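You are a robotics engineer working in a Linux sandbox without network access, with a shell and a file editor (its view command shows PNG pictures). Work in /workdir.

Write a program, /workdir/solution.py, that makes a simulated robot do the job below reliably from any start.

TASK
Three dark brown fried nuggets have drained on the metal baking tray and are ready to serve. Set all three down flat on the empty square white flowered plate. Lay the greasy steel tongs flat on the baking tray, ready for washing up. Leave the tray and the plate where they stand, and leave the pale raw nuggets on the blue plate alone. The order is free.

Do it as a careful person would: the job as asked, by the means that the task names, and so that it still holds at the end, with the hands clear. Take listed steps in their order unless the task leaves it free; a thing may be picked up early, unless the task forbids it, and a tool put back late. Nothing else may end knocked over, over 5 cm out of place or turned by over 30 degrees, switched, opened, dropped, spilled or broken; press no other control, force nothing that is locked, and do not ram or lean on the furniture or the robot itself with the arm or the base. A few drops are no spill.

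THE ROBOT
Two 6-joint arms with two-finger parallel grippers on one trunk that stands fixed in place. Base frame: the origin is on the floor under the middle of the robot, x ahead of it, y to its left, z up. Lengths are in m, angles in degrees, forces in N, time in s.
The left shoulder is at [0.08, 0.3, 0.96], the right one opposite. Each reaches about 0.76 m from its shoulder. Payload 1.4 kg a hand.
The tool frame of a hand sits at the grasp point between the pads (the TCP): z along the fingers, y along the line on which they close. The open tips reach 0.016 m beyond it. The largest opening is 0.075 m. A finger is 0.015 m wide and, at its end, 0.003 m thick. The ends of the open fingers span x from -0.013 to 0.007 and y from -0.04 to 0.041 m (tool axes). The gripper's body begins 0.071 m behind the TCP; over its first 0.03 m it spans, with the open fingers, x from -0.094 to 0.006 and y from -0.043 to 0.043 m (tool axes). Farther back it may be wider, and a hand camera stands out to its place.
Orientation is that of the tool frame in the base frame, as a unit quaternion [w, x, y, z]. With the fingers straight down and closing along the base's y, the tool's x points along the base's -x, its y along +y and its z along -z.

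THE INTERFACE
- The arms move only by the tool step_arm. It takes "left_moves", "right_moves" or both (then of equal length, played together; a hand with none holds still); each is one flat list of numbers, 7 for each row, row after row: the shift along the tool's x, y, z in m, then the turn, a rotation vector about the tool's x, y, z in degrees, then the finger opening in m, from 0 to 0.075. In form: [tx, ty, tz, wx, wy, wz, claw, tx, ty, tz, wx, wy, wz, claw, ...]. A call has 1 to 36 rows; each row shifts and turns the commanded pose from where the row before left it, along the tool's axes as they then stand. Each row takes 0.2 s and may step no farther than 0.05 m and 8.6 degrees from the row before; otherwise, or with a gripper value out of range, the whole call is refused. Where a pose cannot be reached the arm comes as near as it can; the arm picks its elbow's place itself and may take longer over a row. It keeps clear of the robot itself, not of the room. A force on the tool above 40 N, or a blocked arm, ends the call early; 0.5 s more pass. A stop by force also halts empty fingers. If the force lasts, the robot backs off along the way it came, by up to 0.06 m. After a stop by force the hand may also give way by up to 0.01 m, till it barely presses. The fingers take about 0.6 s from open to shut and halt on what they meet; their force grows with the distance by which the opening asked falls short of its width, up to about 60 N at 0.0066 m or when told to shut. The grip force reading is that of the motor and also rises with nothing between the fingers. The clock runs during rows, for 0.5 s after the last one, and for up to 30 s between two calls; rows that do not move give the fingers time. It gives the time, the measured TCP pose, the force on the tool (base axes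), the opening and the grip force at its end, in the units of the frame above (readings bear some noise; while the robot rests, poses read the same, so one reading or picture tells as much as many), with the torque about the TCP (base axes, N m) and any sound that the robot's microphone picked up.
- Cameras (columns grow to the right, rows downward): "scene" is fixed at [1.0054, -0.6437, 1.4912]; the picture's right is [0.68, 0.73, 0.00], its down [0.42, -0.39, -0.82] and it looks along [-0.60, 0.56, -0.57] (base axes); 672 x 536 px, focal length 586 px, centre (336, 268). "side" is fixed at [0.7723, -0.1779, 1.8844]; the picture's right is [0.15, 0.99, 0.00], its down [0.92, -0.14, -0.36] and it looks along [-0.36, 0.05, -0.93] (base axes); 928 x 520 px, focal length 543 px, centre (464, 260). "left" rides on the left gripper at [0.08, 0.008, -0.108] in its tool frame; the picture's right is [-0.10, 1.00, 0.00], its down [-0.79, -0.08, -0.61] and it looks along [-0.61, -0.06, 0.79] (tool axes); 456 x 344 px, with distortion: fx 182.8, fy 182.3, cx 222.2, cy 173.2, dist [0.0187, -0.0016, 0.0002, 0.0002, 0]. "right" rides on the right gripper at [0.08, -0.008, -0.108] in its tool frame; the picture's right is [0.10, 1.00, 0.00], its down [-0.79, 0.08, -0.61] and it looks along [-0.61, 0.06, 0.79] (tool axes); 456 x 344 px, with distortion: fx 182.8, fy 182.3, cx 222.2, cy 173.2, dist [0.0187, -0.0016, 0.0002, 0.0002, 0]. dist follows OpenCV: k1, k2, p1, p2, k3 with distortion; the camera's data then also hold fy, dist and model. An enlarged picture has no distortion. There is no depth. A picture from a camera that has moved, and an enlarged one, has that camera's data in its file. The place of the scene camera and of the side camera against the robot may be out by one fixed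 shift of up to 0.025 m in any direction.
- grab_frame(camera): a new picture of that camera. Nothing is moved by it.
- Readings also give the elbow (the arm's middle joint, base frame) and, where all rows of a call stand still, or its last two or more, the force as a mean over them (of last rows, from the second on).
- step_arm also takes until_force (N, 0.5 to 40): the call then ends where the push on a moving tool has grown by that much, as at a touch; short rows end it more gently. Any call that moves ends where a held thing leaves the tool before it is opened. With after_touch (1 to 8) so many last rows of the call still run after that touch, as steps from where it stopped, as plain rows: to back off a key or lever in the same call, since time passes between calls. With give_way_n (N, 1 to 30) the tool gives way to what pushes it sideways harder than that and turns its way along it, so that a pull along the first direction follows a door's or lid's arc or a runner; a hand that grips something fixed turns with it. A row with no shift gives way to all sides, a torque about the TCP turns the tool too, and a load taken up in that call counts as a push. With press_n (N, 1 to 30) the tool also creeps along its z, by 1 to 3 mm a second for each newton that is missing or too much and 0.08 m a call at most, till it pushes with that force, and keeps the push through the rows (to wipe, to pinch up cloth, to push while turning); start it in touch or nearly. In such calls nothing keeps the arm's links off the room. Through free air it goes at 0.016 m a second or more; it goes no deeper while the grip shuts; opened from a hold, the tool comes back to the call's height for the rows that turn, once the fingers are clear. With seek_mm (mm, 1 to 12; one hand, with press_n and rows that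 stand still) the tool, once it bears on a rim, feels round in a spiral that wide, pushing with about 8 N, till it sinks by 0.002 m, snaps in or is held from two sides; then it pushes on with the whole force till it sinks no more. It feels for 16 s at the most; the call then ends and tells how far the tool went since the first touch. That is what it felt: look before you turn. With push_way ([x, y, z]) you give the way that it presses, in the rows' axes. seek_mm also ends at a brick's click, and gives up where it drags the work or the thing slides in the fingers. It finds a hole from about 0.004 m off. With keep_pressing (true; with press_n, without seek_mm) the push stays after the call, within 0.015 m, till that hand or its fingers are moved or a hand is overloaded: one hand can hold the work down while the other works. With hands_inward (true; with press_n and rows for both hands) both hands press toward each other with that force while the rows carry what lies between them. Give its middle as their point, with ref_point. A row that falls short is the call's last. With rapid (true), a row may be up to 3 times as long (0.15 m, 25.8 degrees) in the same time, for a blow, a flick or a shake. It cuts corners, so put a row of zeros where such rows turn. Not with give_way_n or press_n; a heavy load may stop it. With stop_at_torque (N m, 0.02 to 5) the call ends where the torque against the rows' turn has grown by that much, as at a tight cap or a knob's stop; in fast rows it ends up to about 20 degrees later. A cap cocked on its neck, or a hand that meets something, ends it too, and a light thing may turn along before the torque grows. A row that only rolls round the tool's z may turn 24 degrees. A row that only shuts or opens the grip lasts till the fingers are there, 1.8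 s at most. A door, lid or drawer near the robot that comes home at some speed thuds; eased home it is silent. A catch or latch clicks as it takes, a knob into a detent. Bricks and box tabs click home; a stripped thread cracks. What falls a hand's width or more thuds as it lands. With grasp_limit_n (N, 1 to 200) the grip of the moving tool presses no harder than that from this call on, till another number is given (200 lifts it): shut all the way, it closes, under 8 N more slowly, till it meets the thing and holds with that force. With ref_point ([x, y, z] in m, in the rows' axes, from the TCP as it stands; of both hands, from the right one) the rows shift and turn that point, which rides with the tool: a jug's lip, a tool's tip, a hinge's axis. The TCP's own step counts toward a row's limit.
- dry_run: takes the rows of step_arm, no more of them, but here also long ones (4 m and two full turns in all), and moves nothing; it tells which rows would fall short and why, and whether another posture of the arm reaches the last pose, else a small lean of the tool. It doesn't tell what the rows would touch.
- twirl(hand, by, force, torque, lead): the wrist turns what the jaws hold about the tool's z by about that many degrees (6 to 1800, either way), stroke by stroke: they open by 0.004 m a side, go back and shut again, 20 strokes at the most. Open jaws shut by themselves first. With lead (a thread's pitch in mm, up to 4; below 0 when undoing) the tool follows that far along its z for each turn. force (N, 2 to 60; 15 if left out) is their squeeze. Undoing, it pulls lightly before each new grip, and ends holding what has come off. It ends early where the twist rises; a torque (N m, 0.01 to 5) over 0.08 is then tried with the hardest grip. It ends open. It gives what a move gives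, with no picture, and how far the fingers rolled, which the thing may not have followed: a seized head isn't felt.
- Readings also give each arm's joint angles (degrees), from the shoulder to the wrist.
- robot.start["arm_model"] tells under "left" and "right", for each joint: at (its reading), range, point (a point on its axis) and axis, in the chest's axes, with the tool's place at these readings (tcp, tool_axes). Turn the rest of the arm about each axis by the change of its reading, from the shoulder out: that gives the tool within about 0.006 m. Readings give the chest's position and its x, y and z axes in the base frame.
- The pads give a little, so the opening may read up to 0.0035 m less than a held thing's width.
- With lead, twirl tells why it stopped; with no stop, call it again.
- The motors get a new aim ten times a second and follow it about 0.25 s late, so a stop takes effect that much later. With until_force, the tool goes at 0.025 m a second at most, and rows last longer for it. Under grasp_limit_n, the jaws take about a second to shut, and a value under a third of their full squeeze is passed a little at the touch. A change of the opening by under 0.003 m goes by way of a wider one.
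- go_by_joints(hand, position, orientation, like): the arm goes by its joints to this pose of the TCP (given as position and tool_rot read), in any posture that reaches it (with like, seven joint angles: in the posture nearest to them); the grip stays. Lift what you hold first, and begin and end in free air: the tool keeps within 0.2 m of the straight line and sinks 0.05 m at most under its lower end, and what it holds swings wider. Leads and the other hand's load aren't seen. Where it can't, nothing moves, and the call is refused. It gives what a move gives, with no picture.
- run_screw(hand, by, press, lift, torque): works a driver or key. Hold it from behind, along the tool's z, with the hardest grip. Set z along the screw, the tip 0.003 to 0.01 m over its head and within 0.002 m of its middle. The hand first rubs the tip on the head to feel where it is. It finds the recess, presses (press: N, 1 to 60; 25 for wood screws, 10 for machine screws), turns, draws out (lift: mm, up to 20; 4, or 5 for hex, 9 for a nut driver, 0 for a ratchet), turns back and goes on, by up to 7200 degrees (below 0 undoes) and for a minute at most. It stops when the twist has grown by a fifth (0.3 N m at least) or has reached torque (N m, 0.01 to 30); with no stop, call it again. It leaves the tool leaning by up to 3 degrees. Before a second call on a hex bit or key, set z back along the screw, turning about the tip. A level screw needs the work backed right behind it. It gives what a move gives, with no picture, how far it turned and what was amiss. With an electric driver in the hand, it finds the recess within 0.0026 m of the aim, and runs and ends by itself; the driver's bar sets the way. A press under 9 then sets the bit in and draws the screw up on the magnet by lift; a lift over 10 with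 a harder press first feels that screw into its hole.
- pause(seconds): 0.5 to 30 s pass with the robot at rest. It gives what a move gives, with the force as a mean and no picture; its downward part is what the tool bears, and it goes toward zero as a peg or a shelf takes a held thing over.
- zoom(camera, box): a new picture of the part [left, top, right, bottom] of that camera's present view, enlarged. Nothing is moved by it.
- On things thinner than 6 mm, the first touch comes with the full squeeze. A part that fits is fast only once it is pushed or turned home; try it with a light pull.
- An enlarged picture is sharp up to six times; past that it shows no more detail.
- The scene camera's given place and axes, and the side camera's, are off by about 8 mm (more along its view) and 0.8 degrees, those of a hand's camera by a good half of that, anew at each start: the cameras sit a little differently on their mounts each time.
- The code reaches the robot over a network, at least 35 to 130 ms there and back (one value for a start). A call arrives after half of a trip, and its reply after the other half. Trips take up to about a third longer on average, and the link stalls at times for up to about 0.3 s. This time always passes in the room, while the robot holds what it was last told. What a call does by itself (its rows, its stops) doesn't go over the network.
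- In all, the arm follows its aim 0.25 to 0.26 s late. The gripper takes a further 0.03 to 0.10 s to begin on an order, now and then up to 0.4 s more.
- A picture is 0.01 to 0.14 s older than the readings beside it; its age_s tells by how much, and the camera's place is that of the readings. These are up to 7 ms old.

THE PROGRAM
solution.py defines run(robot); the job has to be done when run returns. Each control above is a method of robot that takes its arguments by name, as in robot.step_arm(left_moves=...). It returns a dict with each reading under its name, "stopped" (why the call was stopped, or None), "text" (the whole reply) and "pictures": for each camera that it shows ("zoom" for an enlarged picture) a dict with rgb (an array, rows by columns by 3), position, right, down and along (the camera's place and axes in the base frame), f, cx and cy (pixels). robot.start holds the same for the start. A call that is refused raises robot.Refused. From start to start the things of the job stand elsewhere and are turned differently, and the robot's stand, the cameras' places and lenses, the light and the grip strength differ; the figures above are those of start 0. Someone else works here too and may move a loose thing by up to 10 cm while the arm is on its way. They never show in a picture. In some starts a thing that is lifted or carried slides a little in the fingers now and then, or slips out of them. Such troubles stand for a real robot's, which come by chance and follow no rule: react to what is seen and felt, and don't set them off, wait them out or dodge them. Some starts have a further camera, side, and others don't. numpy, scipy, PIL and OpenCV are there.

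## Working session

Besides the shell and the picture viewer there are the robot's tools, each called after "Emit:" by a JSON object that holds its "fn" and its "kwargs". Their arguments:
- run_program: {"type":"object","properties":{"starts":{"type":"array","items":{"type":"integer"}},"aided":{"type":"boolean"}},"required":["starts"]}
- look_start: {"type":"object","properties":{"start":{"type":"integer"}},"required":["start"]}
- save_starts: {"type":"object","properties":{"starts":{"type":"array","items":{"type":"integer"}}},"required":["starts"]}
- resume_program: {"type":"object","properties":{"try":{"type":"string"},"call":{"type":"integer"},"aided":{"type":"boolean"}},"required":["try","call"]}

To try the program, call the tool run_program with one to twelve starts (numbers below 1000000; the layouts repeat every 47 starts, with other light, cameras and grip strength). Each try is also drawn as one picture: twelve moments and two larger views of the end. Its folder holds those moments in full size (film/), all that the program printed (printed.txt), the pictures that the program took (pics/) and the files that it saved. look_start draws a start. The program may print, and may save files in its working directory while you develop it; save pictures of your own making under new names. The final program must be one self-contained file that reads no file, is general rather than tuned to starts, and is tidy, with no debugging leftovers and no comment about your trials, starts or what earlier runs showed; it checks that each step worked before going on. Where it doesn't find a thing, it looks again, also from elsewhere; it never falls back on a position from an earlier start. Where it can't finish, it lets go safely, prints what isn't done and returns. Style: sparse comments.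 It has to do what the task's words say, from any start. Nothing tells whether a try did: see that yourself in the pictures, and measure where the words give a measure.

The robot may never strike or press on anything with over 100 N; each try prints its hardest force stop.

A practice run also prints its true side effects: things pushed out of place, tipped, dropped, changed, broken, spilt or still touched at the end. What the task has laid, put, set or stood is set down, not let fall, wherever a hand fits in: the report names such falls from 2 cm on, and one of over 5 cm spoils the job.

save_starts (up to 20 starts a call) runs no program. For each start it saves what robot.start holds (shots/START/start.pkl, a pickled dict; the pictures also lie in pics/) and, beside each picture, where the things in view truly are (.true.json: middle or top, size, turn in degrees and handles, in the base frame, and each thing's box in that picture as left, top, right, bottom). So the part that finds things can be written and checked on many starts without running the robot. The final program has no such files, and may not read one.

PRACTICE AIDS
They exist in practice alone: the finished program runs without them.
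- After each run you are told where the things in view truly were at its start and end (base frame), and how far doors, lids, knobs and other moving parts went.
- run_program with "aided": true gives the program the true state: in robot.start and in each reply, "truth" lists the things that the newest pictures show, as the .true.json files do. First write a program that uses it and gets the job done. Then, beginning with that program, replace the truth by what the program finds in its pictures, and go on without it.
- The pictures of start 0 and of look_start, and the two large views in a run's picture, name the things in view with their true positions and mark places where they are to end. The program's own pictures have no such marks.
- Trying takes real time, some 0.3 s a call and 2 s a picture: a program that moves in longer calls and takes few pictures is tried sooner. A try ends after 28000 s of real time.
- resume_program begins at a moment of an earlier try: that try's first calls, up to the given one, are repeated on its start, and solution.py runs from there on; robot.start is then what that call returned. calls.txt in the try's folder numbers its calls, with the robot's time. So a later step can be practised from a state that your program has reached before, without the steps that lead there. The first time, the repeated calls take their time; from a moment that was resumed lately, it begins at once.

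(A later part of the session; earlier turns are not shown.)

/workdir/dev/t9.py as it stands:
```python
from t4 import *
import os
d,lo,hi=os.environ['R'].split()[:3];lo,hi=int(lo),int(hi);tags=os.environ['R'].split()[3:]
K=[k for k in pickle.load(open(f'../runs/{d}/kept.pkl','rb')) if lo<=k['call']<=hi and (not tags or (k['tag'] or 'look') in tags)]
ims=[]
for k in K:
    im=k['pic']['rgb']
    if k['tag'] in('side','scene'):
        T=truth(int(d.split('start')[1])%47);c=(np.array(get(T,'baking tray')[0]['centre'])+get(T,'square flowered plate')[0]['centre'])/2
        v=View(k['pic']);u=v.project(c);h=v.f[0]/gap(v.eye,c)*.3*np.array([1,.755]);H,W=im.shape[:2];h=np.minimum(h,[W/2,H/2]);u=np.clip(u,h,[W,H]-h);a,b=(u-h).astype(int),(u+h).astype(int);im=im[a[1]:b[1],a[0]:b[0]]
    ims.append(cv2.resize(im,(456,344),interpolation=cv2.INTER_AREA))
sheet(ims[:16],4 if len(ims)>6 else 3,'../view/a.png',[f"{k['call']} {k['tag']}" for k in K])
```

```bash
cd /workdir; sed -n '/^\[13[7-9]/,$p' runs/013_start61/log.txt | grep -v "view \[" | cut -c1-200 | head -48; echo; sed -n '/^\[18[5-9]/,$p' runs/013_start86/log.txt | grep -v "view \[" | cut -c1-200 | head -26; cd dev; R="013_start61 138 175" python3 t9.py
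```

```text
[138 266s] TONGS side rough 0.59 [0.045 0.222] 4.292 0.587 margin [-0.023 -0.143  0.069  0.32 ]
[138 266s] PLAN left 0.908 pick [0.63  0.344 0.932] [ 4.292 37.     0.   ] skew 0 place [0.581 0.143 0.936] [-24.068  37.      0.   ] grip at -0.023
[140 288s]   settled 1 [-0.599 -0.054 -1.009] [-0.128 -0.335  0.163] aim [ 3.501 -1.554 -0.009]
[141 288s] inspect [ 0.013 -0.005] -0.59 0.62 [-0.009 -0.809  0.852]
[141 288s] PLAN left 1.17 pick [0.621 0.339 0.932] [ 3.702 37.     0.   ] skew 0 place [0.574 0.149 0.936] [-24.658  37.      0.   ] grip at -0.045
[142 294s]   settled 0 [ 0.3   -0.888 -1.909] [-0.137 -0.809  0.104] aim [0. 0. 0.]
[143 294s] hover [0.008 0.002] -0.109 0.547 0.002 [0.014 4.157 1.117]
[145 298s]   settled 0 [0.163 0.734 0.891] [-0.03   0.385  0.028] aim [ 0.2   -1.088 -4.109]
[148 302s]   settled 1 [ 0.363  0.234 -3.509] [-0.069 -0.488 -0.052] aim [  0.788   0.114 -10.937]
[149 302s]   spy down true - read TCP [ 24.7  12.5 -10.7] yaw 4.0 tilt 1 z [0.91, 0.945]
[150 304s] width 0.012
[151 305s] width 0.012
[153 309s]   settled 1 [ 0.563 -0.066  2.091] [-0.069  0.362 -0.028] aim [ 5.363 -1.766 10.491]
[154 309s]   spy up true - read TCP [ 24.9   2.2 -12.1] yaw -1.0 tilt 2 z [0.944, 0.983]
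[158 316s]   settled 3 [ 0.088 -0.117 -0.352] [0.359 0.031 0.185] aim [ 5.965 -0.534 19.345]
[158 316s] width 0.012
[159 316s]   spy over true - read TCP [ 19.   -8.8 -15.5] yaw -30.0 tilt 3 z [0.946, 0.985]
[163 322s]   settled 2 [ -5.212   0.583 -17.052] [ 0.071 -1.081 -0.228] aim [ -8.881   1.398 -12.   ]
[164 322s]   spy laid true - read TCP [ 19.7  -7.1 -12.2] yaw -30.0 tilt 3 z [0.923, 0.963]
[170 332s] TONGS side rough 0.62 [-0.005  0.11 ] -30.008 0.632 margin [ 0.026 -0.026  0.02   0.176]
[170 332s] PLAN left 0.73 pick [0.581 0.153 0.936] [-30.008  34.      0.   ] skew 0 place [0.549 0.063 0.936] [-44.53  34.     0.  ] grip at -0.023
[172 350s]   settled 1 [-2.162  0.351 -0.621] [-0.086 -0.283 -0.134] aim [ 3.438 -3.449  0.879]
[173 350s] inspect [ 0.026 -0.012] 2.046 0.474 [0.004 0.452 1.847]
[173 350s] PLAN left 0.955 pick [0.597 0.129 0.936] [-27.962  37.      0.   ] skew 0 place [0.564 0.038 0.936] [-38.484  37.      0.   ] grip at -0.023
[175 356s]   settled 1 [ 0.405 -0.073 -1.709] [-0.171 -0.072  0.212] aim [-1.595 -1.073 -3.409]
[176 356s] hover [ 0.    -0.003] 0.154 0.578 -0.003 [ 0.002  0.689 -0.002]
[179 362s]   settled 1 [-0.328  0.528  2.268] [-0.039  0.244 -0.009] aim [ 0.183 -1.918  9.149]
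[182 365s]   settled 1 [-0.128  0.028 -4.032] [-0.022 -0.248 -0.131] aim [-1.101 -2.235  1.652]
[183 365s]   spy down true - read TCP [ 4.2 16.1 -2.6] yaw -30.0 tilt 5 z [0.92, 0.961]
[184 368s] width 0.013
[185 369s] width 0.013
[189 374s]   settled 3 [-1.328 -2.072  1.968] [-0.12   0.275 -0.42 ] aim [ -4.084 -25.     22.103]
[190 374s]   spy up true - read TCP [-2.   9.  -4.6] yaw -33.0 tilt 2 z [0.957, 0.991]
[195 381s]   settled 3 [1.097 1.253 4.316] [0.265 0.526 0.131] aim [-2.313 -8.087 24.565]
[195 381s] width 0.011
[196 381s]   spy over true - read TCP [-2.   8.7 -5.4] yaw -44.0 tilt 3 z [0.95, 0.992]
[200 386s]   settled 2 [-1.103  1.753 -6.584] [-0.407 -0.622  0.737] aim [  1.273  -2.274 -12.   ]
[201 386s]   spy laid true - read TCP [-2.2  9.2 -2.3] yaw -43.0 tilt 4 z [0.923, 0.963]
[207 397s] TONGS side rough 0.54 [0.001 0.13 ] -54.798 0.575 margin [ 0.024 -0.076  0.033  0.165]
[207 397s] PLAN left 0.9 pick [0.556 0.064 0.932] [-54.798  37.      0.   ] skew 0 place [ 0.486 -0.032  0.936] [-57.048  37.      0.   ] grip at -0.023
[208 415s]   settled 0 [ 0.645 -2.073  0.491] [-0.762 -0.174 -0.521] aim [0. 0. 0.]
[209 415s] inspect [ 0.033 -0.015] 0.423 0.437 [ 0.004  2.358 -0.513]
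[209 415s] PLAN left 1.17 pick [0.55  0.047 0.939] [-54.375  37.      0.   ] skew 0 place [ 0.474 -0.013  0.936] [-57.048  37.      0.   ] grip at -0.045
[210 420s]   settled 0 [ 0.028  0.021 -1.354] [ 0.389 -0.901 -0.452] aim [0. 0. 0.]
[211 420s] inspect [-0.01   0.002] -0.876 0.325 [0.005 3.201 2.721]
[211 420s] PLAN left 1.17 pick [0.546 0.057 0.939] [-55.251  37.      0.   ] skew 0 place [ 0.439 -0.05   0.936] [-9.924 37.     0.   ] grip at -0.045
[213 427s]   settled 1 [ 0.971 -0.424 -0.79 ] [-0.306  0.245 -0.063] aim [-1.429 -1.324 -2.89 ]
[214 427s] hover [0.003 0.   ] 1.218 0.677 -0.001 [0.01  2.187 0.11 ]

[186 337s] TONGS side rough 0.61 [0.029 0.226] 18.142 0.634 margin [-0.006 -0.182  0.058  0.288]
[186 337s] PLAN left 1.63 pick [0.623 0.278 0.932] [18.142 37.     0.   ] skew 0 place [0.591 0.111 0.936] [-23.989  37.      0.   ] grip at -0.067
[189 358s]   settled 2 [-2.315 -0.359 -0.909] [-0.092 -0.102 -0.073] aim [ 0.77  -1.119  1.182]
[190 358s] inspect [ 0.013 -0.009] -1.215 0.677 [-0.002 -1.502  0.262]
[190 358s] PLAN left 1.819 pick [0.637 0.275 0.932] [16.927 40.     0.   ] skew 0 place [0.607 0.107 0.936] [-25.204  40.      0.   ] grip at -0.068
[192 364s]   settled 1 [-1.064 -0.559 -0.044] [-0.142 -0.115 -0.136] aim [-0.664 -1.159  2.856]
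[193 364s] hover [0.004 0.005] 0.203 0.566 0.005 [ 0.017  1.413 -1.14 ]
[196 368s]   settled 1 [ 0.415 -0.519 -1.094] [0.23  0.188 0.175] aim [-0.814 -0.736 13.018]
[199 372s]   settled 1 [-2.585  0.281 -8.094] [ 0.172 -1.476  0.569] aim [ 1.432 -0.894 -3.665]
[200 372s]   spy down true - read TCP [ 38.8  27.1 -16.8] yaw 18.0 tilt 1 z [0.91, 0.945]
[201 374s] width 0.013
[202 375s] width 0.013
[204 378s]   settled 1 [0.615 0.081 4.006] [ 0.139  0.529 -0.111] aim [ 6.315 -0.019 16.006]
[205 378s]   spy up true - read TCP [ 43.   14.9 -18.7] yaw 13.0 tilt 1 z [0.938, 0.973]
[210 385s]   settled 3 [-0.818 -0.283 -0.809] [-0.083 -0.024 -0.078] aim [ 5.73  -3.433 24.963]
[210 385s] width 0.013
[211 385s]   spy over true - read TCP [ 38.8 -14.1 -22.6] yaw -30.0 tilt 2 z [0.942, 0.981]
[215 391s]   settled 2 [ -4.418   2.417 -10.509] [-0.026 -1.503 -0.032] aim [ -9.74    2.334 -12.   ]
[216 391s]   spy laid true - read TCP [ 40.2 -12.4 -18.3] yaw -30.0 tilt 2 z [0.917, 0.949]
[217 393s]   STOPPED None [('left hand out of reach, approached as far as the arm can', "row 1 (row 1: the arm can't take that pose from this posture; short by 0.0 m and 6.0 degrees)")]
[222 401s] TONGS side rough 0.72 [0.001 0.077] -25.015 0.636 margin [ 0.021 -0.002  0.027  0.134]
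[222 401s] PLAN left 1.609 pick [0.618 0.122 0.935] [-25.015  43.      0.   ] skew 0 place [0.603 0.065 0.935] [-35.999  43.      0.   ] grip at -0.045
[224 419s]   settled 1 [-2.188 -0.622 -0.924] [-0.164 -0.795 -0.413] aim [16.712 -6.622 26.276]
[225 419s] inspect [-0.005 -0.014] -1.522 0.54 [ 0.01   1.42  -0.006]
[225 419s] PLAN left 1.591 pick [0.608 0.113 0.936] [-26.537  40.      0.   ] skew 0 place [0.591 0.053 0.936] [-33.521  40.      0.   ] grip at -0.045
[230 429s]   settled 3 [-1.103 -1.109 -1.144] [-0.033 -3.349 -0.334] aim [14.887 -5.137 30.   ]
```

View /workdir/view/a.png

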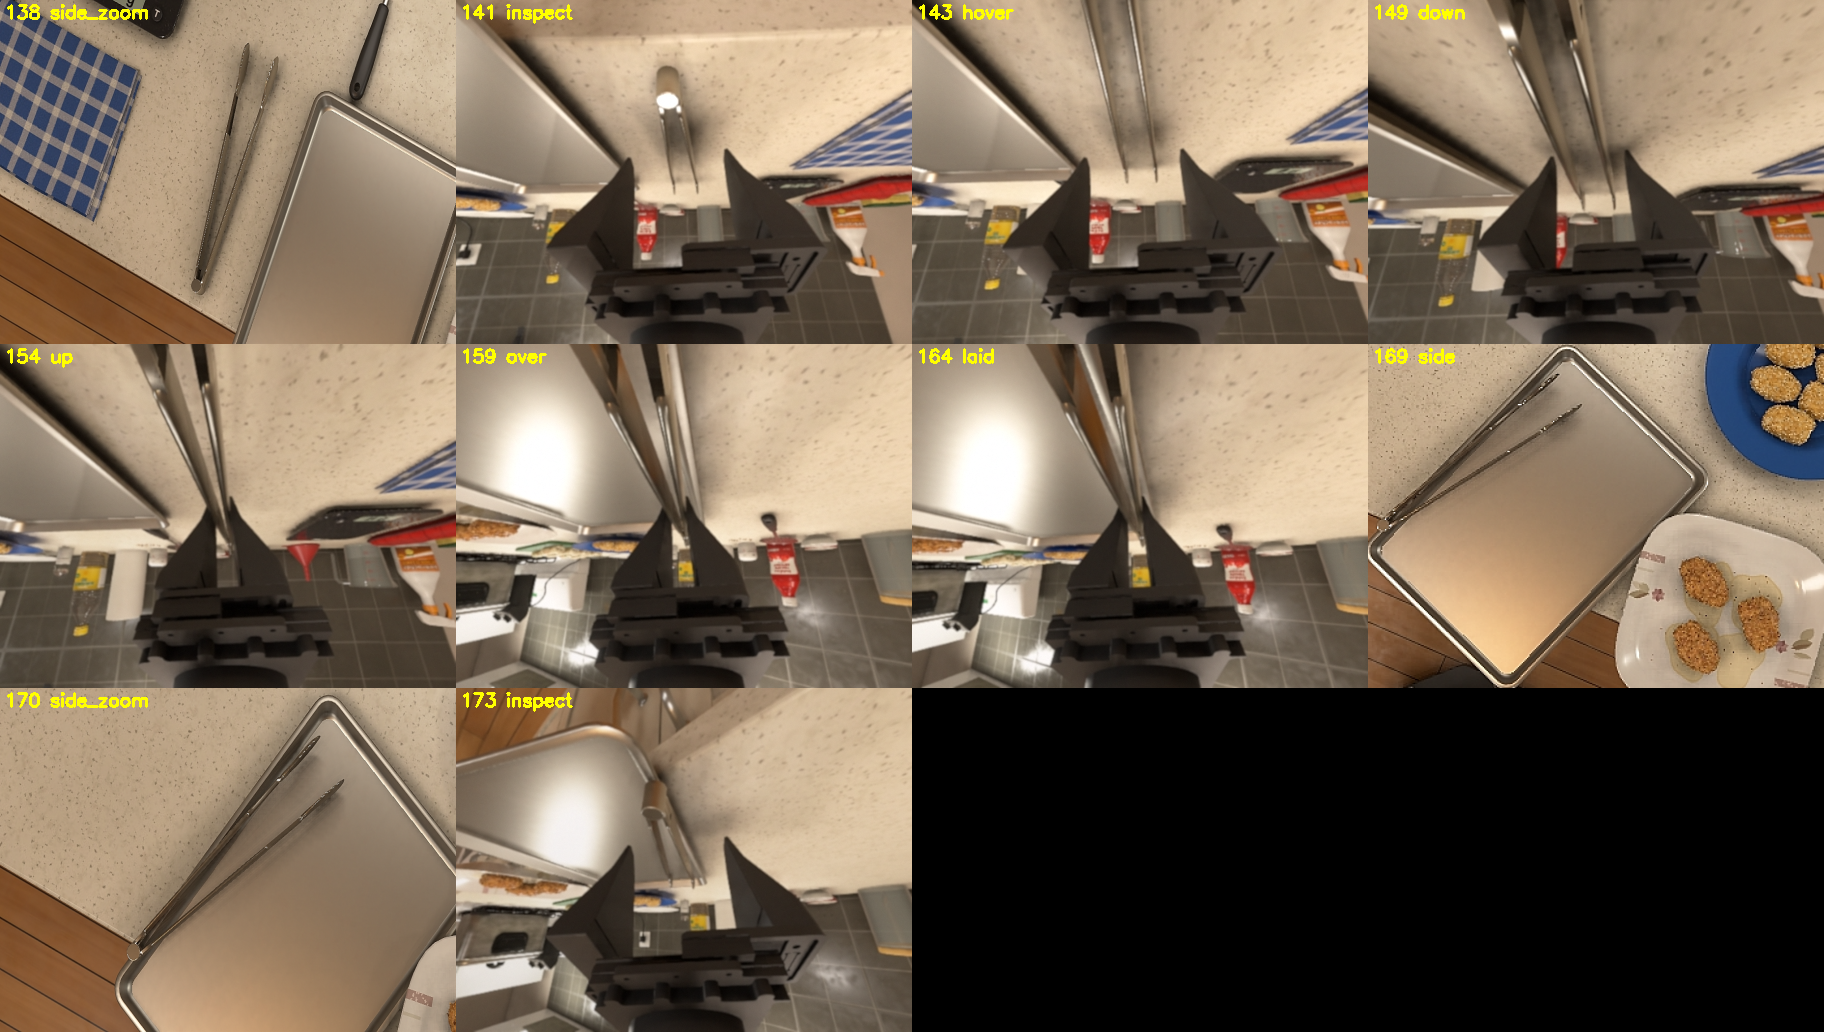

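```bash
cd /workdir/dev; ls; wc -l a_head.py b_see.py b_tongs.py c_move.py d_plan.py e_job.py z_dev.py build.py; cat a_head.py c_move.py
```

```text
a_head.py
b_see.py
b_tongs.py
build.py
c_move.py
common.py
d_plan.py
e_job.py
ev1.pkl
ev1.py
ev2.out
ev2.pkl
ev2.py
ev3.py
ev4.py
kin.py
lib0.py
p0.py
p1.py
p2.py
pics.py
sumry.py
t10.py
t11.py
t2.py
t3.py
t4.py
t5.py
t6.py
t7.py
t8.py
t9.py
z_dev.py
   68 a_head.py
  307 b_see.py
  111 b_tongs.py
  176 c_move.py
  238 d_plan.py
  305 e_job.py
   66 z_dev.py
    8 build.py
 1279 total
"""Serve three fried nuggets from the baking tray onto the square plate, then lay the tongs on the tray."""
import itertools
from collections import namedtuple

import cv2
import numpy as np
from scipy import fft
from scipy.optimize import least_squares
from scipy.spatial.transform import Rotation

# Heights and sizes (m). Sizes are half-extents.
COUNTER = 0.914
TRAY_FLOOR, TRAY_RIM = 0.918, 0.932
PLATE_FLOOR, PLATE_RIM = 0.919, 0.944
TRAY_OUTER, TRAY_FLAT = np.array([0.195, 0.135]), np.array([0.1775, 0.1175])
PLATE_OUTER, PLATE_FLAT = 0.126, 0.074
NUGGET = np.array([0.037, 0.0265, 0.016])
NUGGET_Z = TRAY_FLOOR + NUGGET[2]
TONGS_HALF, TONGS_Z = 0.1535, 0.928
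WELL_SEEN = 0.72
WORKSPACE = (0.2, 1.1, -0.75, 0.7)
UP = np.array([0.0, 0.0, 1.0])

# `lift` is how much higher than expected a thing seems to lie, as it does to a hand that hangs low.
Thing = namedtuple("Thing", "xy yaw score lift", defaults=(0.0,))


def rot2(deg):
    c, s = np.cos(np.radians(deg)), np.sin(np.radians(deg))
    return np.array([[c, -s], [s, c]])


def way(deg):
    return rot2(deg)[:, 0]


def bearing(vector):
    return np.degrees(np.arctan2(vector[..., 1], vector[..., 0]))


def wrap(deg, period=360):
    return (deg + period / 2) % period - period / 2


def at(xy, z):
    xy = np.asarray(xy, float)
    return np.concatenate([xy, np.broadcast_to(z, xy.shape[:-1])[..., None]], -1)


def local(thing, xy):
    return (np.asarray(xy) - thing.xy) @ rot2(thing.yaw)


def gap(a, b):
    return np.linalg.norm(np.asarray(a) - b, axis=-1)


def around(xy, half):
    return xy[0] - half, xy[0] + half, xy[1] - half, xy[1] + half


def choices(*axes):
    return np.array(list(itertools.product(*axes)), float)


def blur(image, sigma):
    return cv2.GaussianBlur(image.astype(np.float32), (0, 0), sigma)



# ---------------------------------------------------------------- moving

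SIDE = {"left": 1, "right": -1}
OPEN = 0.075


class Setback(Exception):
    """A step did not work; the caller looks again and retries."""


def base_of(hand):
    return np.array([0.06, 0.3 * SIDE[hand]])


def orient(angles):
    """Tool axes for (heading, pitch, roll). Pitch leans the fingers toward the heading, lowering the camera."""
    angles = np.asarray(angles, float)
    turn = Rotation.from_euler("ZXY", (angles[..., [0, 2, 1]] * [1, 1, -1]).reshape(-1, 3), degrees=True)
    return turn.as_matrix().reshape(angles.shape + (3,)) * [-1, 1, -1]


def angles_of(axes):
    return Rotation.from_matrix(axes * [-1, 1, -1]).as_euler("ZXY", degrees=True)[[0, 2, 1]] * [1, -1, 1]


def slack(hand, position, axes):
    """Margin to the arm's reach and its wrist's stops, from closed-form kinematics (m; a degree counts 2 mm)."""
    x, z = axes[..., 0], axes[..., 2]
    wrist = position - 0.044 * x - 0.1663 * z - at(base_of(hand), 0.96)
    radius = np.linalg.norm(wrist[..., :2], axis=-1)
    out = at(wrist[..., :2] / radius[..., None], 0.0)
    lean = np.arctan2((z * out).sum(-1), -z[..., 2])
    r, h = radius - 0.02 - 0.074 * np.sin(lean), wrist[..., 2] + 0.074 * np.cos(lean)
    span, upper, fore = np.hypot(r, h), 0.264, 0.2522
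    forearm = np.arctan2(r, h) + np.arccos(np.clip((fore ** 2 + span ** 2 - upper ** 2) / (2 * fore * span), -1, 1))
    bend = np.degrees(np.pi - forearm - lean) - 13.76
    level = -np.cos(lean)[..., None] * out - np.sin(lean)[..., None] * UP
    twist = np.degrees(np.arctan2((x * np.cross(z, level)).sum(-1), (x * level).sum(-1)))
    return np.min([0.513 - span, span - 0.17, (87 - abs(bend)) * 0.002, (116 - abs(twist)) * 0.002], 0)


def leaned(hand, position, axes):
    """The axes, leaned outward just as far as the arm needs to get there."""
    pivot = at(way(bearing(position[:2] - base_of(hand)) - 90), 0.0)
    options = Rotation.from_rotvec(np.outer(np.arange(0, 50, 0.5), pivot), degrees=True).as_matrix() @ axes
    margin = slack(hand, position, options)
    return options[np.minimum(margin, 0).argmax()]


class Arm:
    """One arm: its commanded pose (aim) and its latest readings."""

    def __init__(self, robot, hand):
        self.robot, self.hand, self.claw = robot, hand, OPEN
        self.read(robot.start)
        self.aim, self.aim_axes = self.position, self.axes
        self.lens_shift = np.zeros(3)
        self.calibrate(View(robot.start["pictures"][hand]))

    def read(self, reply):
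        self.position = np.array(reply[self.hand + "_position"], float)
        self.axes = Rotation.from_quat(np.roll(reply[self.hand + "_tool_rot"], -1)).as_matrix()
        self.width = reply[self.hand + "_grip_width"]

    def calibrate(self, view):
        """Find how the hand camera sits on its mount from the outline of the dark fingers."""
        inner = np.linspace((-0.007, 0, 0.014), (-0.043, 0, -0.035), 10)
        outer = np.linspace((0.005, 0.002, 0.015), (0.007, 0.007, -0.02), 10)
        beside, within = (self.position + np.vstack([
            (line + [0, self.width / 2 + d * out, 0]) * [1, side, 1]
            for line, out in ((inner, -1), (outer, 1)) for side in (-1, 1)]) @ self.axes.T for d in (0.0011, -0.0011))
        light, shift = blur(view.log[..., 1], 0.6), np.zeros(3)
        for step in (0.0016, 0.0004):
            shifts = shift + choices(*[np.arange(-6, 7) * step] * 3) * [1, 1, 1.6] @ view.axes
            contrast = view.sample(light, beside - shifts[:, None]) - view.sample(light, within - shifts[:, None])
            score = np.tanh(contrast / 0.8).mean(1)
            shift = shifts[score.argmax()]
        if score.max() > 0.3:
            self.lens_shift = shift @ self.axes
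        note("lens", self.hand, self.lens_shift, score.max())  #dev

    def look(self, box=None):
        """The hand camera's view, or an enlarged part of it, with the gripper masked out."""
        if box is None:
            picture = self.robot.grab_frame(camera=self.hand)["pictures"][self.hand]
        else:
            picture = self.robot.zoom(camera=self.hand, box=box)["pictures"]["zoom"]
        view = View(picture, self.axes @ self.lens_shift)
        finger = np.vstack([choices((-0.009, 0.007), (-0.002, 0.004), (0.017,)),
                            choices((-0.075, 0.008), (-0.002, 0.03), (-0.063,))]) + [0, self.width / 2, 0]
        pieces = np.array([finger, finger * [1, -1, 1], choices((-0.095, 0.008), (-0.05, 0.05), (-0.06, -0.12))])
        view.clear = fill_pieces(view.clear.shape, view.project(self.position + pieces @ self.axes.T)) == 0
        keep(view, self)  #dev
        return view

    def play(self, rows, **options):
        for start in range(0, len(rows), 36):
            moves = [float(v) for v in np.ravel(rows[start:start + 36])]
            reply = self.robot.step_arm(**{self.hand + "_moves": moves}, **options)
            self.read(reply)
            if reply["stopped"] or any("out of reach" in key for key in reply):
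                self.aim, self.aim_axes = self.position, self.axes
                note("  STOPPED", reply["stopped"], [(k, v) for k, v in reply.items() if "out of reach" in k])  #dev
                if reply["stopped"]:
                    raise Setback(f"the {self.hand} hand was stopped: {reply['stopped']}")
                return

    def rows_to(self, position, axes):
        turn = Rotation.from_matrix(self.aim_axes.T @ axes).as_rotvec(degrees=True)
        count = int(max(gap(position, self.aim) / 0.048, np.linalg.norm(turn) / 8.4)) + 1
        shift, rows = (position - self.aim) / count, []
        for _ in range(count):
            rows.append([*self.aim_axes.T @ shift, *turn / count, self.claw])
            self.aim = self.aim + shift
            self.aim_axes = self.aim_axes @ Rotation.from_rotvec(turn / count, degrees=True).as_matrix()
        return rows

    def glide(self, position, angles=None, step=0.03):
        """Move the aim along a straight line, easing in and out."""
        start, first = self.aim, angles_of(self.aim_axes)
        last = first if angles is None else np.asarray(angles, float)
        count = int(max(gap(position, start) / step, abs(last - first).max() / 6)) + 2
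        rows = []
        for t in np.arange(1, count + 1) / count:
            s = t - 0.6 * np.sin(2 * np.pi * t) / (2 * np.pi)
            point = start + (position - start) * s
            rows += self.rows_to(point, leaned(self.hand, point, orient(first + (last - first) * s)))
        self.play(rows)

    def settle(self, position, angles, tolerance=0.002, tries=4):
        """Trim the aim until the readings show the pose, since the joints sag and stick."""
        for _ in range(tries):
            error, tilt = position - self.position, angles - angles_of(self.axes)
            if np.linalg.norm(error) < tolerance and abs(tilt).max() < 1.2:
                break
            self.glide(position + np.clip(self.aim + error - position, (-0.025, -0.025, -0.012), 0.03),
                       angles + np.clip(angles_of(self.aim_axes) + tilt - angles, -7, 7), 0.01)
        note("  settled", _, (position - self.position) * 1000, angles - angles_of(self.axes), "aim", (self.aim - position) * 1000)  #dev
        return gap(position, self.position)

    def go(self, position, angles, tolerance=0.003, step=0.03):
        self.glide(position, angles, step)
        if self.settle(position, angles, tolerance) > 0.02:
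            raise Setback(f"the {self.hand} hand did not get to where it was sent")

    def grip(self, opening, seconds=0.4, **options):
        self.claw = float(np.clip(opening, 0, OPEN))
        self.play([[0, 0, 0, 0, 0, 0, self.claw]] * round(seconds / 0.2), **options)

    def sink(self, position, angles, tries=2):
        """Go the last stretch slowly, keeping the trim that the aim has."""
        self.glide(self.aim + position - self.position, angles_of(self.aim_axes) + angles - angles_of(self.axes), 0.008)
        self.settle(position, angles, 0.003, tries)

    def rise(self, height):
        if self.position[2] < height - 0.01:
            self.glide(at(self.aim[:2], height))

    def park(self):
        """Draw the hand up and aside, out of the cameras' way."""
        side = SIDE[self.hand]
        spot = at(base_of(self.hand) + 0.27 * way(50 * side), 1.02)
        if gap(spot, self.position) > 0.03:
            if self.position[2] < COUNTER - 0.01:
                self.glide(self.aim + [-0.03, 0, 0.005])
            self.rise(1.01)
            self.claw = OPEN
            self.glide(spot, (50 * side, 8, 0), 0.04)

    def overlook(self):
        """Hold the camera high, looking across the counter."""
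        side = SIDE[self.hand]
        self.glide(at(self.aim[:2], 1.15), step=0.04)
        self.glide(at(base_of(self.hand) + [0.4, 0.06 * side], 1.2), (-80 * side, 12, 25 * side), 0.04)
```

```bash
cd /workdir/dev; cat d_plan.py
```

```text
# ---------------------------------------------------------------- planning

HOVER, CARRY = 0.048, 0.042
CLUTTER = 0.922
LENS = [(x, y, z) for x, z in ((0.092, -0.106), (0.105, -0.125)) for y in (0, -0.028, 0.028)]
Scene = namedtuple("Scene", "tray plate nuggets")
Plan = namedtuple("Plan", "cost hand thing pick pick_angles goal place place_angles")


def tray_margin(tray, xy):
    return (TRAY_FLAT - abs(local(tray, xy))).min(-1)


def plate_radius(plate, xy):
    return (abs(local(plate, xy)) ** 3.6).sum(-1) ** (1 / 3.6)


def floor_height(scene, xy, pad=0.0):
    """Height of counter, tray or plate; `pad` widens their rims."""
    margin, radius = tray_margin(scene.tray, xy), plate_radius(scene.plate, xy)
    tray = np.interp(margin, [-0.022 - pad, -0.018 - pad, pad - 0.012, pad], [0, TRAY_RIM, TRAY_RIM, TRAY_FLOOR])
    plate = np.interp(radius, [0.088 - pad, PLATE_OUTER - pad, PLATE_OUTER + pad, 0.13 + pad],
                      [PLATE_FLOOR, PLATE_RIM, PLATE_RIM, 0])
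    return np.maximum(np.maximum(tray, plate), COUNTER)


def hand_points(opening):
    """Corners of the fingers and of the camera in the tool frame."""
    finger = [(0.007, 0.003, 0.016), (-0.007, 0.003, 0.016), (0.007, 0.009, -0.008), (-0.027, 0.009, -0.01),
              (-0.047, 0.016, -0.035), (-0.07, 0.019, -0.045), (-0.095, 0.015, -0.055), (0.007, 0.016, -0.035)]
    return np.array([(x, side * (opening / 2 + y), z) for x, y, z in finger for side in (-1, 1)] + LENS)


def crowding(scene, nuggets, position, axes, opening):
    """Cost of a hand pose for coming close to rims, nuggets and the low things on the counter."""
    corners = hand_points(opening)
    reach = np.linalg.norm(corners * [1, 0, 1], axis=1)
    points = position[..., None, :] + corners @ np.swapaxes(axes, -1, -2)
    xy, z = points[..., :2], points[..., 2]
    off_dishes = (tray_margin(scene.tray, xy) < 0) & (plate_radius(scene.plate, xy) > PLATE_OUTER)
    ground = np.maximum(floor_height(scene, xy, 0.008), CLUTTER * (off_dishes & (reach > 0.05)))
    short = np.maximum(ground + np.interp(reach, [0.02, 0.06, 0.14], [-0.006, 0.008, 0.016]) - z, 0)
    for nugget in nuggets:
        aside = (np.linalg.norm(local(nugget, xy) / NUGGET[:2], axis=-1) - 1) * 0.03
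        above = z - NUGGET_Z - NUGGET[2] - 0.08 * reach
        short = np.maximum(short, np.minimum(0.014 + 0.05 * reach - aside, -above))
    return (short.max(-1) / 0.006) ** 2


def upward(axes):
    """The way up that runs parallel to the pads, per metre of height."""
    closing = axes[..., 1]
    return (UP - closing * closing[..., 2:]) / (1 - closing[..., 2:] ** 2)


def strain(hand, position, axes):
    """Cost of a pose and of the way up from it for lying near the arm's limits."""
    margin = np.min([slack(hand, position + rise, axes) for rise in (0, HOVER * upward(axes), CARRY * UP)], 0)
    return np.where(margin > 0, np.maximum(1 - margin / 0.012, 0) ** 2, np.inf)


def resting(scene, nugget):
    """Middle and axes of a nugget that lies as low as the rims under it allow."""
    tilts = choices(np.arange(-50, 51, 5), np.arange(-25, 26, 5), [nugget.yaw])
    axes = Rotation.from_euler("xyz", tilts, degrees=True).as_matrix()
    ball = Rotation.from_euler("xz", choices(range(0, 100, 12), range(0, 360, 15)), degrees=True).apply(-UP)
    skin = NUGGET * ball / (abs(ball) ** 3).sum(1, keepdims=True) ** (1 / 3) @ axes.transpose(0, 2, 1)
    heights = (floor_height(scene, nugget.xy + skin[..., :2]) - skin[..., 2]).max(1)
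    k = (heights + 2e-5 * abs(tilts[:, :2]).sum(1)).argmin()
    return at(nugget.xy, heights[k]), axes[k]


def nugget_grasps(scene, hand, nugget):
    """Grasps across a nugget's short side: angles, TCP, its height over the nugget's middle, roll against it, cost."""
    middle, lie = resting(scene, nugget)
    options = choices((-180, 0, 180), np.arange(-40, 41, 8), np.arange(-20, 49, 4), np.arange(-32, 33, 4))
    skew, angles = options[:, 1], np.c_[nugget.yaw + options[:, 0] + options[:, 1], options[:, 2:]]
    axes = orient(angles)
    tips = middle + choices((-0.007, 0.007), (-0.04, -0.032, -0.024, 0.024, 0.032, 0.04), [0.016]) @ axes.transpose(0, 2, 1)
    shallow = np.maximum((floor_height(scene, tips[..., :2], 0.003) - tips[..., 2]).max(1) - 0.001, 0)
    tcp = middle + (0.003 + shallow[:, None]) * upward(axes)
    roll = np.degrees(np.arcsin(axes[..., 1] @ lie[:, 2]))
    cost = (skew / 24) ** 2 + (roll / 18) ** 2 + (shallow / 0.008) ** 2 + (shallow / 0.011) ** 6
    cost = cost + ((angles[:, 1] - 10) / 28) ** 2 + strain(hand, tcp, axes)
    keep = np.flatnonzero((cost < 40) & (abs(angles[:, 0]) < 170))
    others = [n for n in scene.nuggets if n is not nugget]
    cost = cost[keep] + crowding(scene, others, tcp[keep], axes[keep], OPEN)
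    return angles[keep], tcp[keep], 0.003 + shallow[keep], roll[keep], cost


def plan_nugget(scene, hand, nugget, spots, spot_cost):
    """The cheapest grasp and set-down; spot_cost takes a spot's index and the nugget's final yaws."""
    angles, tcp, above, roll, cost = nugget_grasps(scene, hand, nugget)
    order = np.argsort(cost)
    order = order[np.unique(angles[order, 1:], axis=0, return_index=True)[1]]
    grasp, heading = choices(order, np.arange(-120, 121, 10)).reshape(-1, 2).T
    grasp = grasp.astype(int)
    final, turn = np.c_[heading, angles[grasp, 1], roll[grasp]], heading - angles[grasp, 0]
    others = [n for n in scene.nuggets if n is not nugget]
    best = None
    for i, spot in enumerate(spots if len(order) else []):
        axes = orient(final)
        place = at(spot, floor_height(scene, spot) + NUGGET[2]) + above[grasp, None] * upward(axes)
        total = cost[grasp] + strain(hand, place, axes) + spot_cost(i, nugget.yaw + turn) + (turn / 130) ** 2
        top = np.argsort(total)[:300]
        total = total[top] + crowding(scene, others, place[top], axes[top], 0.066)
        k = top[total.argmin()]
        if total.min() < (best.cost if best else 40):
            goal = Thing(spot, wrap(nugget.yaw + turn[k], 180), 1)
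            best = Plan(total.min(), hand, nugget, tcp[grasp[k]], angles[grasp[k]], goal, place[k], final[k])
    return best


def served(scene, nugget):
    """On the plate's flat middle and not leaning on another nugget."""
    def share(a, b):
        return 1 / max(np.linalg.norm(local(a, b.xy) / NUGGET[:2]), 1e-6)

    alone = all(share(n, nugget) + share(nugget, n) < 1.2 for n in scene.nuggets if n is not nugget)
    return alone and nugget.score > WELL_SEEN and plate_radius(scene.plate, nugget.xy) < PLATE_FLAT - 0.004


def plate_spots(scene, nugget):
    """Spots on the plate that leave room for the nuggets still to come, far ones first."""
    offsets = choices(*[np.arange(-0.055, 0.056, 0.011)] * 2)
    spots = scene.plate.xy + offsets @ rot2(scene.plate.yaw).T
    distance = gap(spots, base_of("right"))

    def squeeze(a, b):
        return (np.maximum(0.084 - gap(a, b), 0) / 0.009) ** 2

    others = [n for n in scene.nuggets if n is not nugget]
    cost = (plate_radius(scene.plate, spots) / 0.048) ** 6 + (np.maximum(distance - 0.595, 0) / 0.011) ** 2
    cost = cost + sum(squeeze(spots, n.xy) for n in others)
    extra = squeeze(spots[:, None], spots) + cost
    to_come = sum(not served(scene, n) for n in others)
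    if to_come == 1:
        cost = cost + extra.min(1)
    elif to_come > 1:
        cost = cost + (extra[:, :, None] + extra[:, None, :] + (extra - cost)).min((1, 2))
    cost = cost - to_come * distance / 0.05
    order = np.argsort(cost)[:12]
    return spots[order], cost[order] - cost.min()


def plan_serving(scene, nugget):
    spots, costs = plate_spots(scene, nugget)
    plans = [plan_nugget(scene, hand, nugget, spots, lambda i, yaws: costs[i]) for hand in SIDE]
    return min(filter(None, plans), key=lambda plan: plan.cost, default=None)


def plan_relay(scene, nugget):
    """Lay an awkward nugget down again on the tray, where the hand nearer to the plate takes it easily."""
    base = min(map(base_of, SIDE), key=lambda b: gap(b, scene.plate.xy))
    spots = scene.tray.xy + choices(np.arange(-0.11, 0.06, 0.02), np.arange(-0.06, 0.061, 0.02)) @ rot2(scene.tray.yaw).T
    costs = (np.maximum(gap(spots, base) - 0.54, 0) / 0.04) ** 2
    costs += sum((np.maximum(0.095 - gap(spots, n.xy), 0) / 0.01) ** 2 for n in scene.nuggets if n is not nugget)
    order = np.argsort(costs)[:12]

    def spot_cost(i, yaws):
        return costs[order[i]] + (wrap(yaws - bearing(spots[order[i]] - base), 180) / 45) ** 2

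    plans = [plan_nugget(scene, hand, nugget, spots[order], spot_cost) for hand in SIDE]
    return min(filter(None, plans), key=lambda plan: plan.cost, default=None)


def next_nugget_move(scene):
    """The best plan for a nugget that is not served yet, and the planner that made it."""
    direct = {i: plan_serving(scene, n) for i, n in enumerate(scene.nuggets) if not served(scene, n)}
    options = [(plan.cost, plan, plan_serving) for plan in direct.values() if plan]
    if not any(cost < 5 for cost, _, _ in options):
        for relay in filter(None, (plan_relay(scene, scene.nuggets[i]) for i in direct)):
            nuggets = [relay.goal if n is relay.thing else n for n in scene.nuggets]
            onward = plan_serving(scene._replace(nuggets=nuggets), relay.goal)
            if onward:
                options.append((1.5 + max(relay.cost, onward.cost), relay, plan_relay))
    if not options:
        raise Setback("no grasp reaches the nuggets that are left")
    return min(options, key=lambda option: option[0])[1:]


def tongs_margins(tray, xy, yaw):
    """How far the tongs lie inside each of the four sides of the tray's flat floor."""
    corners = np.array([[-TONGS_HALF, -0.008], [-TONGS_HALF, 0.008], [TONGS_HALF, -0.027], [TONGS_HALF, 0.027]]) @ [1, 1j]
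    points = (xy @ [1, 1j])[..., None] + np.exp(1j * np.radians(yaw))[..., None] * corners
    points = local(tray, np.stack([points.real, points.imag], -1))
    return np.concatenate([TRAY_FLAT - points.max(-2), TRAY_FLAT + points.min(-2)], -1)


def tongs_opening(x):
    return min(2 * tongs_half_width(x) + 0.032, OPEN)


def tongs_tcp(floor, xy, angles):
    """The TCP over xy at which the lower fingertip is just off the floor."""
    axes = orient(angles)
    drop = -0.016 * axes[..., 2, 2] + 0.007 * abs(axes[..., 2, 0]) + 0.02 * abs(axes[..., 2, 1])
    return at(xy, floor + 0.001) + drop[..., None] * UP


def plan_tongs(scene, tongs):
    """Grip the tongs across their arms, as near to their middle as the reach allows at both places."""
    lay = choices(np.arange(-0.02, 0.021, 0.005), np.arange(-0.08, 0.081, 0.01), np.arange(-36, 37, 4), (0, 180))
    middles, yaws = scene.tray.xy + lay[:, :2] @ rot2(scene.tray.yaw).T, scene.tray.yaw + lay[:, 2] + lay[:, 3]
    margins = tongs_margins(scene.tray, middles, yaws)
    lay_cost = 12 * np.exp(-margins / 0.012).sum(1)
    lay_cost -= lay_cost.min()
    best = None
    for x, hand, flip in itertools.product(sorted(np.arange(-0.135, 0.136, 0.0225), key=abs), SIDE, (0, 180)):
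        options = choices((-8, -4, 0, 4, 8), np.arange(4, 53, 3), (-8, -4, 0, 4, 8))
        angles = options + [wrap(tongs.yaw + flip), 0, 0]
        spot = tongs.xy + x * way(tongs.yaw)
        tcp, axes = tongs_tcp(floor_height(scene, spot), spot, angles), orient(angles)
        cost = (x / 0.075) ** 2 + (x / 0.125) ** 8 + (options[:, 0] / 4) ** 2 + (options[:, 2] / 5) ** 2
        cost = cost + ((options[:, 1] - 10) / 30) ** 2 + strain(hand, tcp, axes)
        cost = cost + crowding(scene, scene.nuggets, tcp, axes, tongs_opening(x))
        lens = tcp + axes @ LENS[0]
        over_tongs = abs(local(tongs, lens[:, :2])[:, 0]) < TONGS_HALF + 0.015
        cost = cost + over_tongs * (np.maximum(TONGS_Z + 0.028 - lens[:, 2], 0) / 0.004) ** 2
        order = np.argsort(cost)[:(cost < (best.cost if best else 40)).sum()]
        order = order[np.unique(angles[order, 1:], axis=0, return_index=True)[1]]
        usable = np.flatnonzero((margins.min(1) > 0.008) & (abs(wrap(yaws + flip)) < 90))
        if not len(order) or abs(angles[0, 0]) > 150:
            continue
        grasp, laid = choices(order, usable).astype(int).T
        final = np.c_[wrap(yaws[laid] + flip), angles[grasp, 1:]]
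        spots = middles[laid] + x * np.c_[np.cos(np.radians(yaws[laid])), np.sin(np.radians(yaws[laid]))]
        place, axes = tongs_tcp(TRAY_FLOOR, spots, final), orient(final)
        total = cost[grasp] + lay_cost[laid] + strain(hand, place, axes)
        top = np.argsort(total)[:400]
        total = total[top] + crowding(scene, scene.nuggets, place[top], axes[top], tongs_opening(x))
        k = top[total.argmin()]
        if total.min() < (best.cost if best else 40):
            goal = Thing(middles[laid[k]], wrap(yaws[laid[k]]), 1)
            best = Plan(total.min(), hand, tongs, tcp[grasp[k]], angles[grasp[k]], goal, place[k], final[k])
    return best
```

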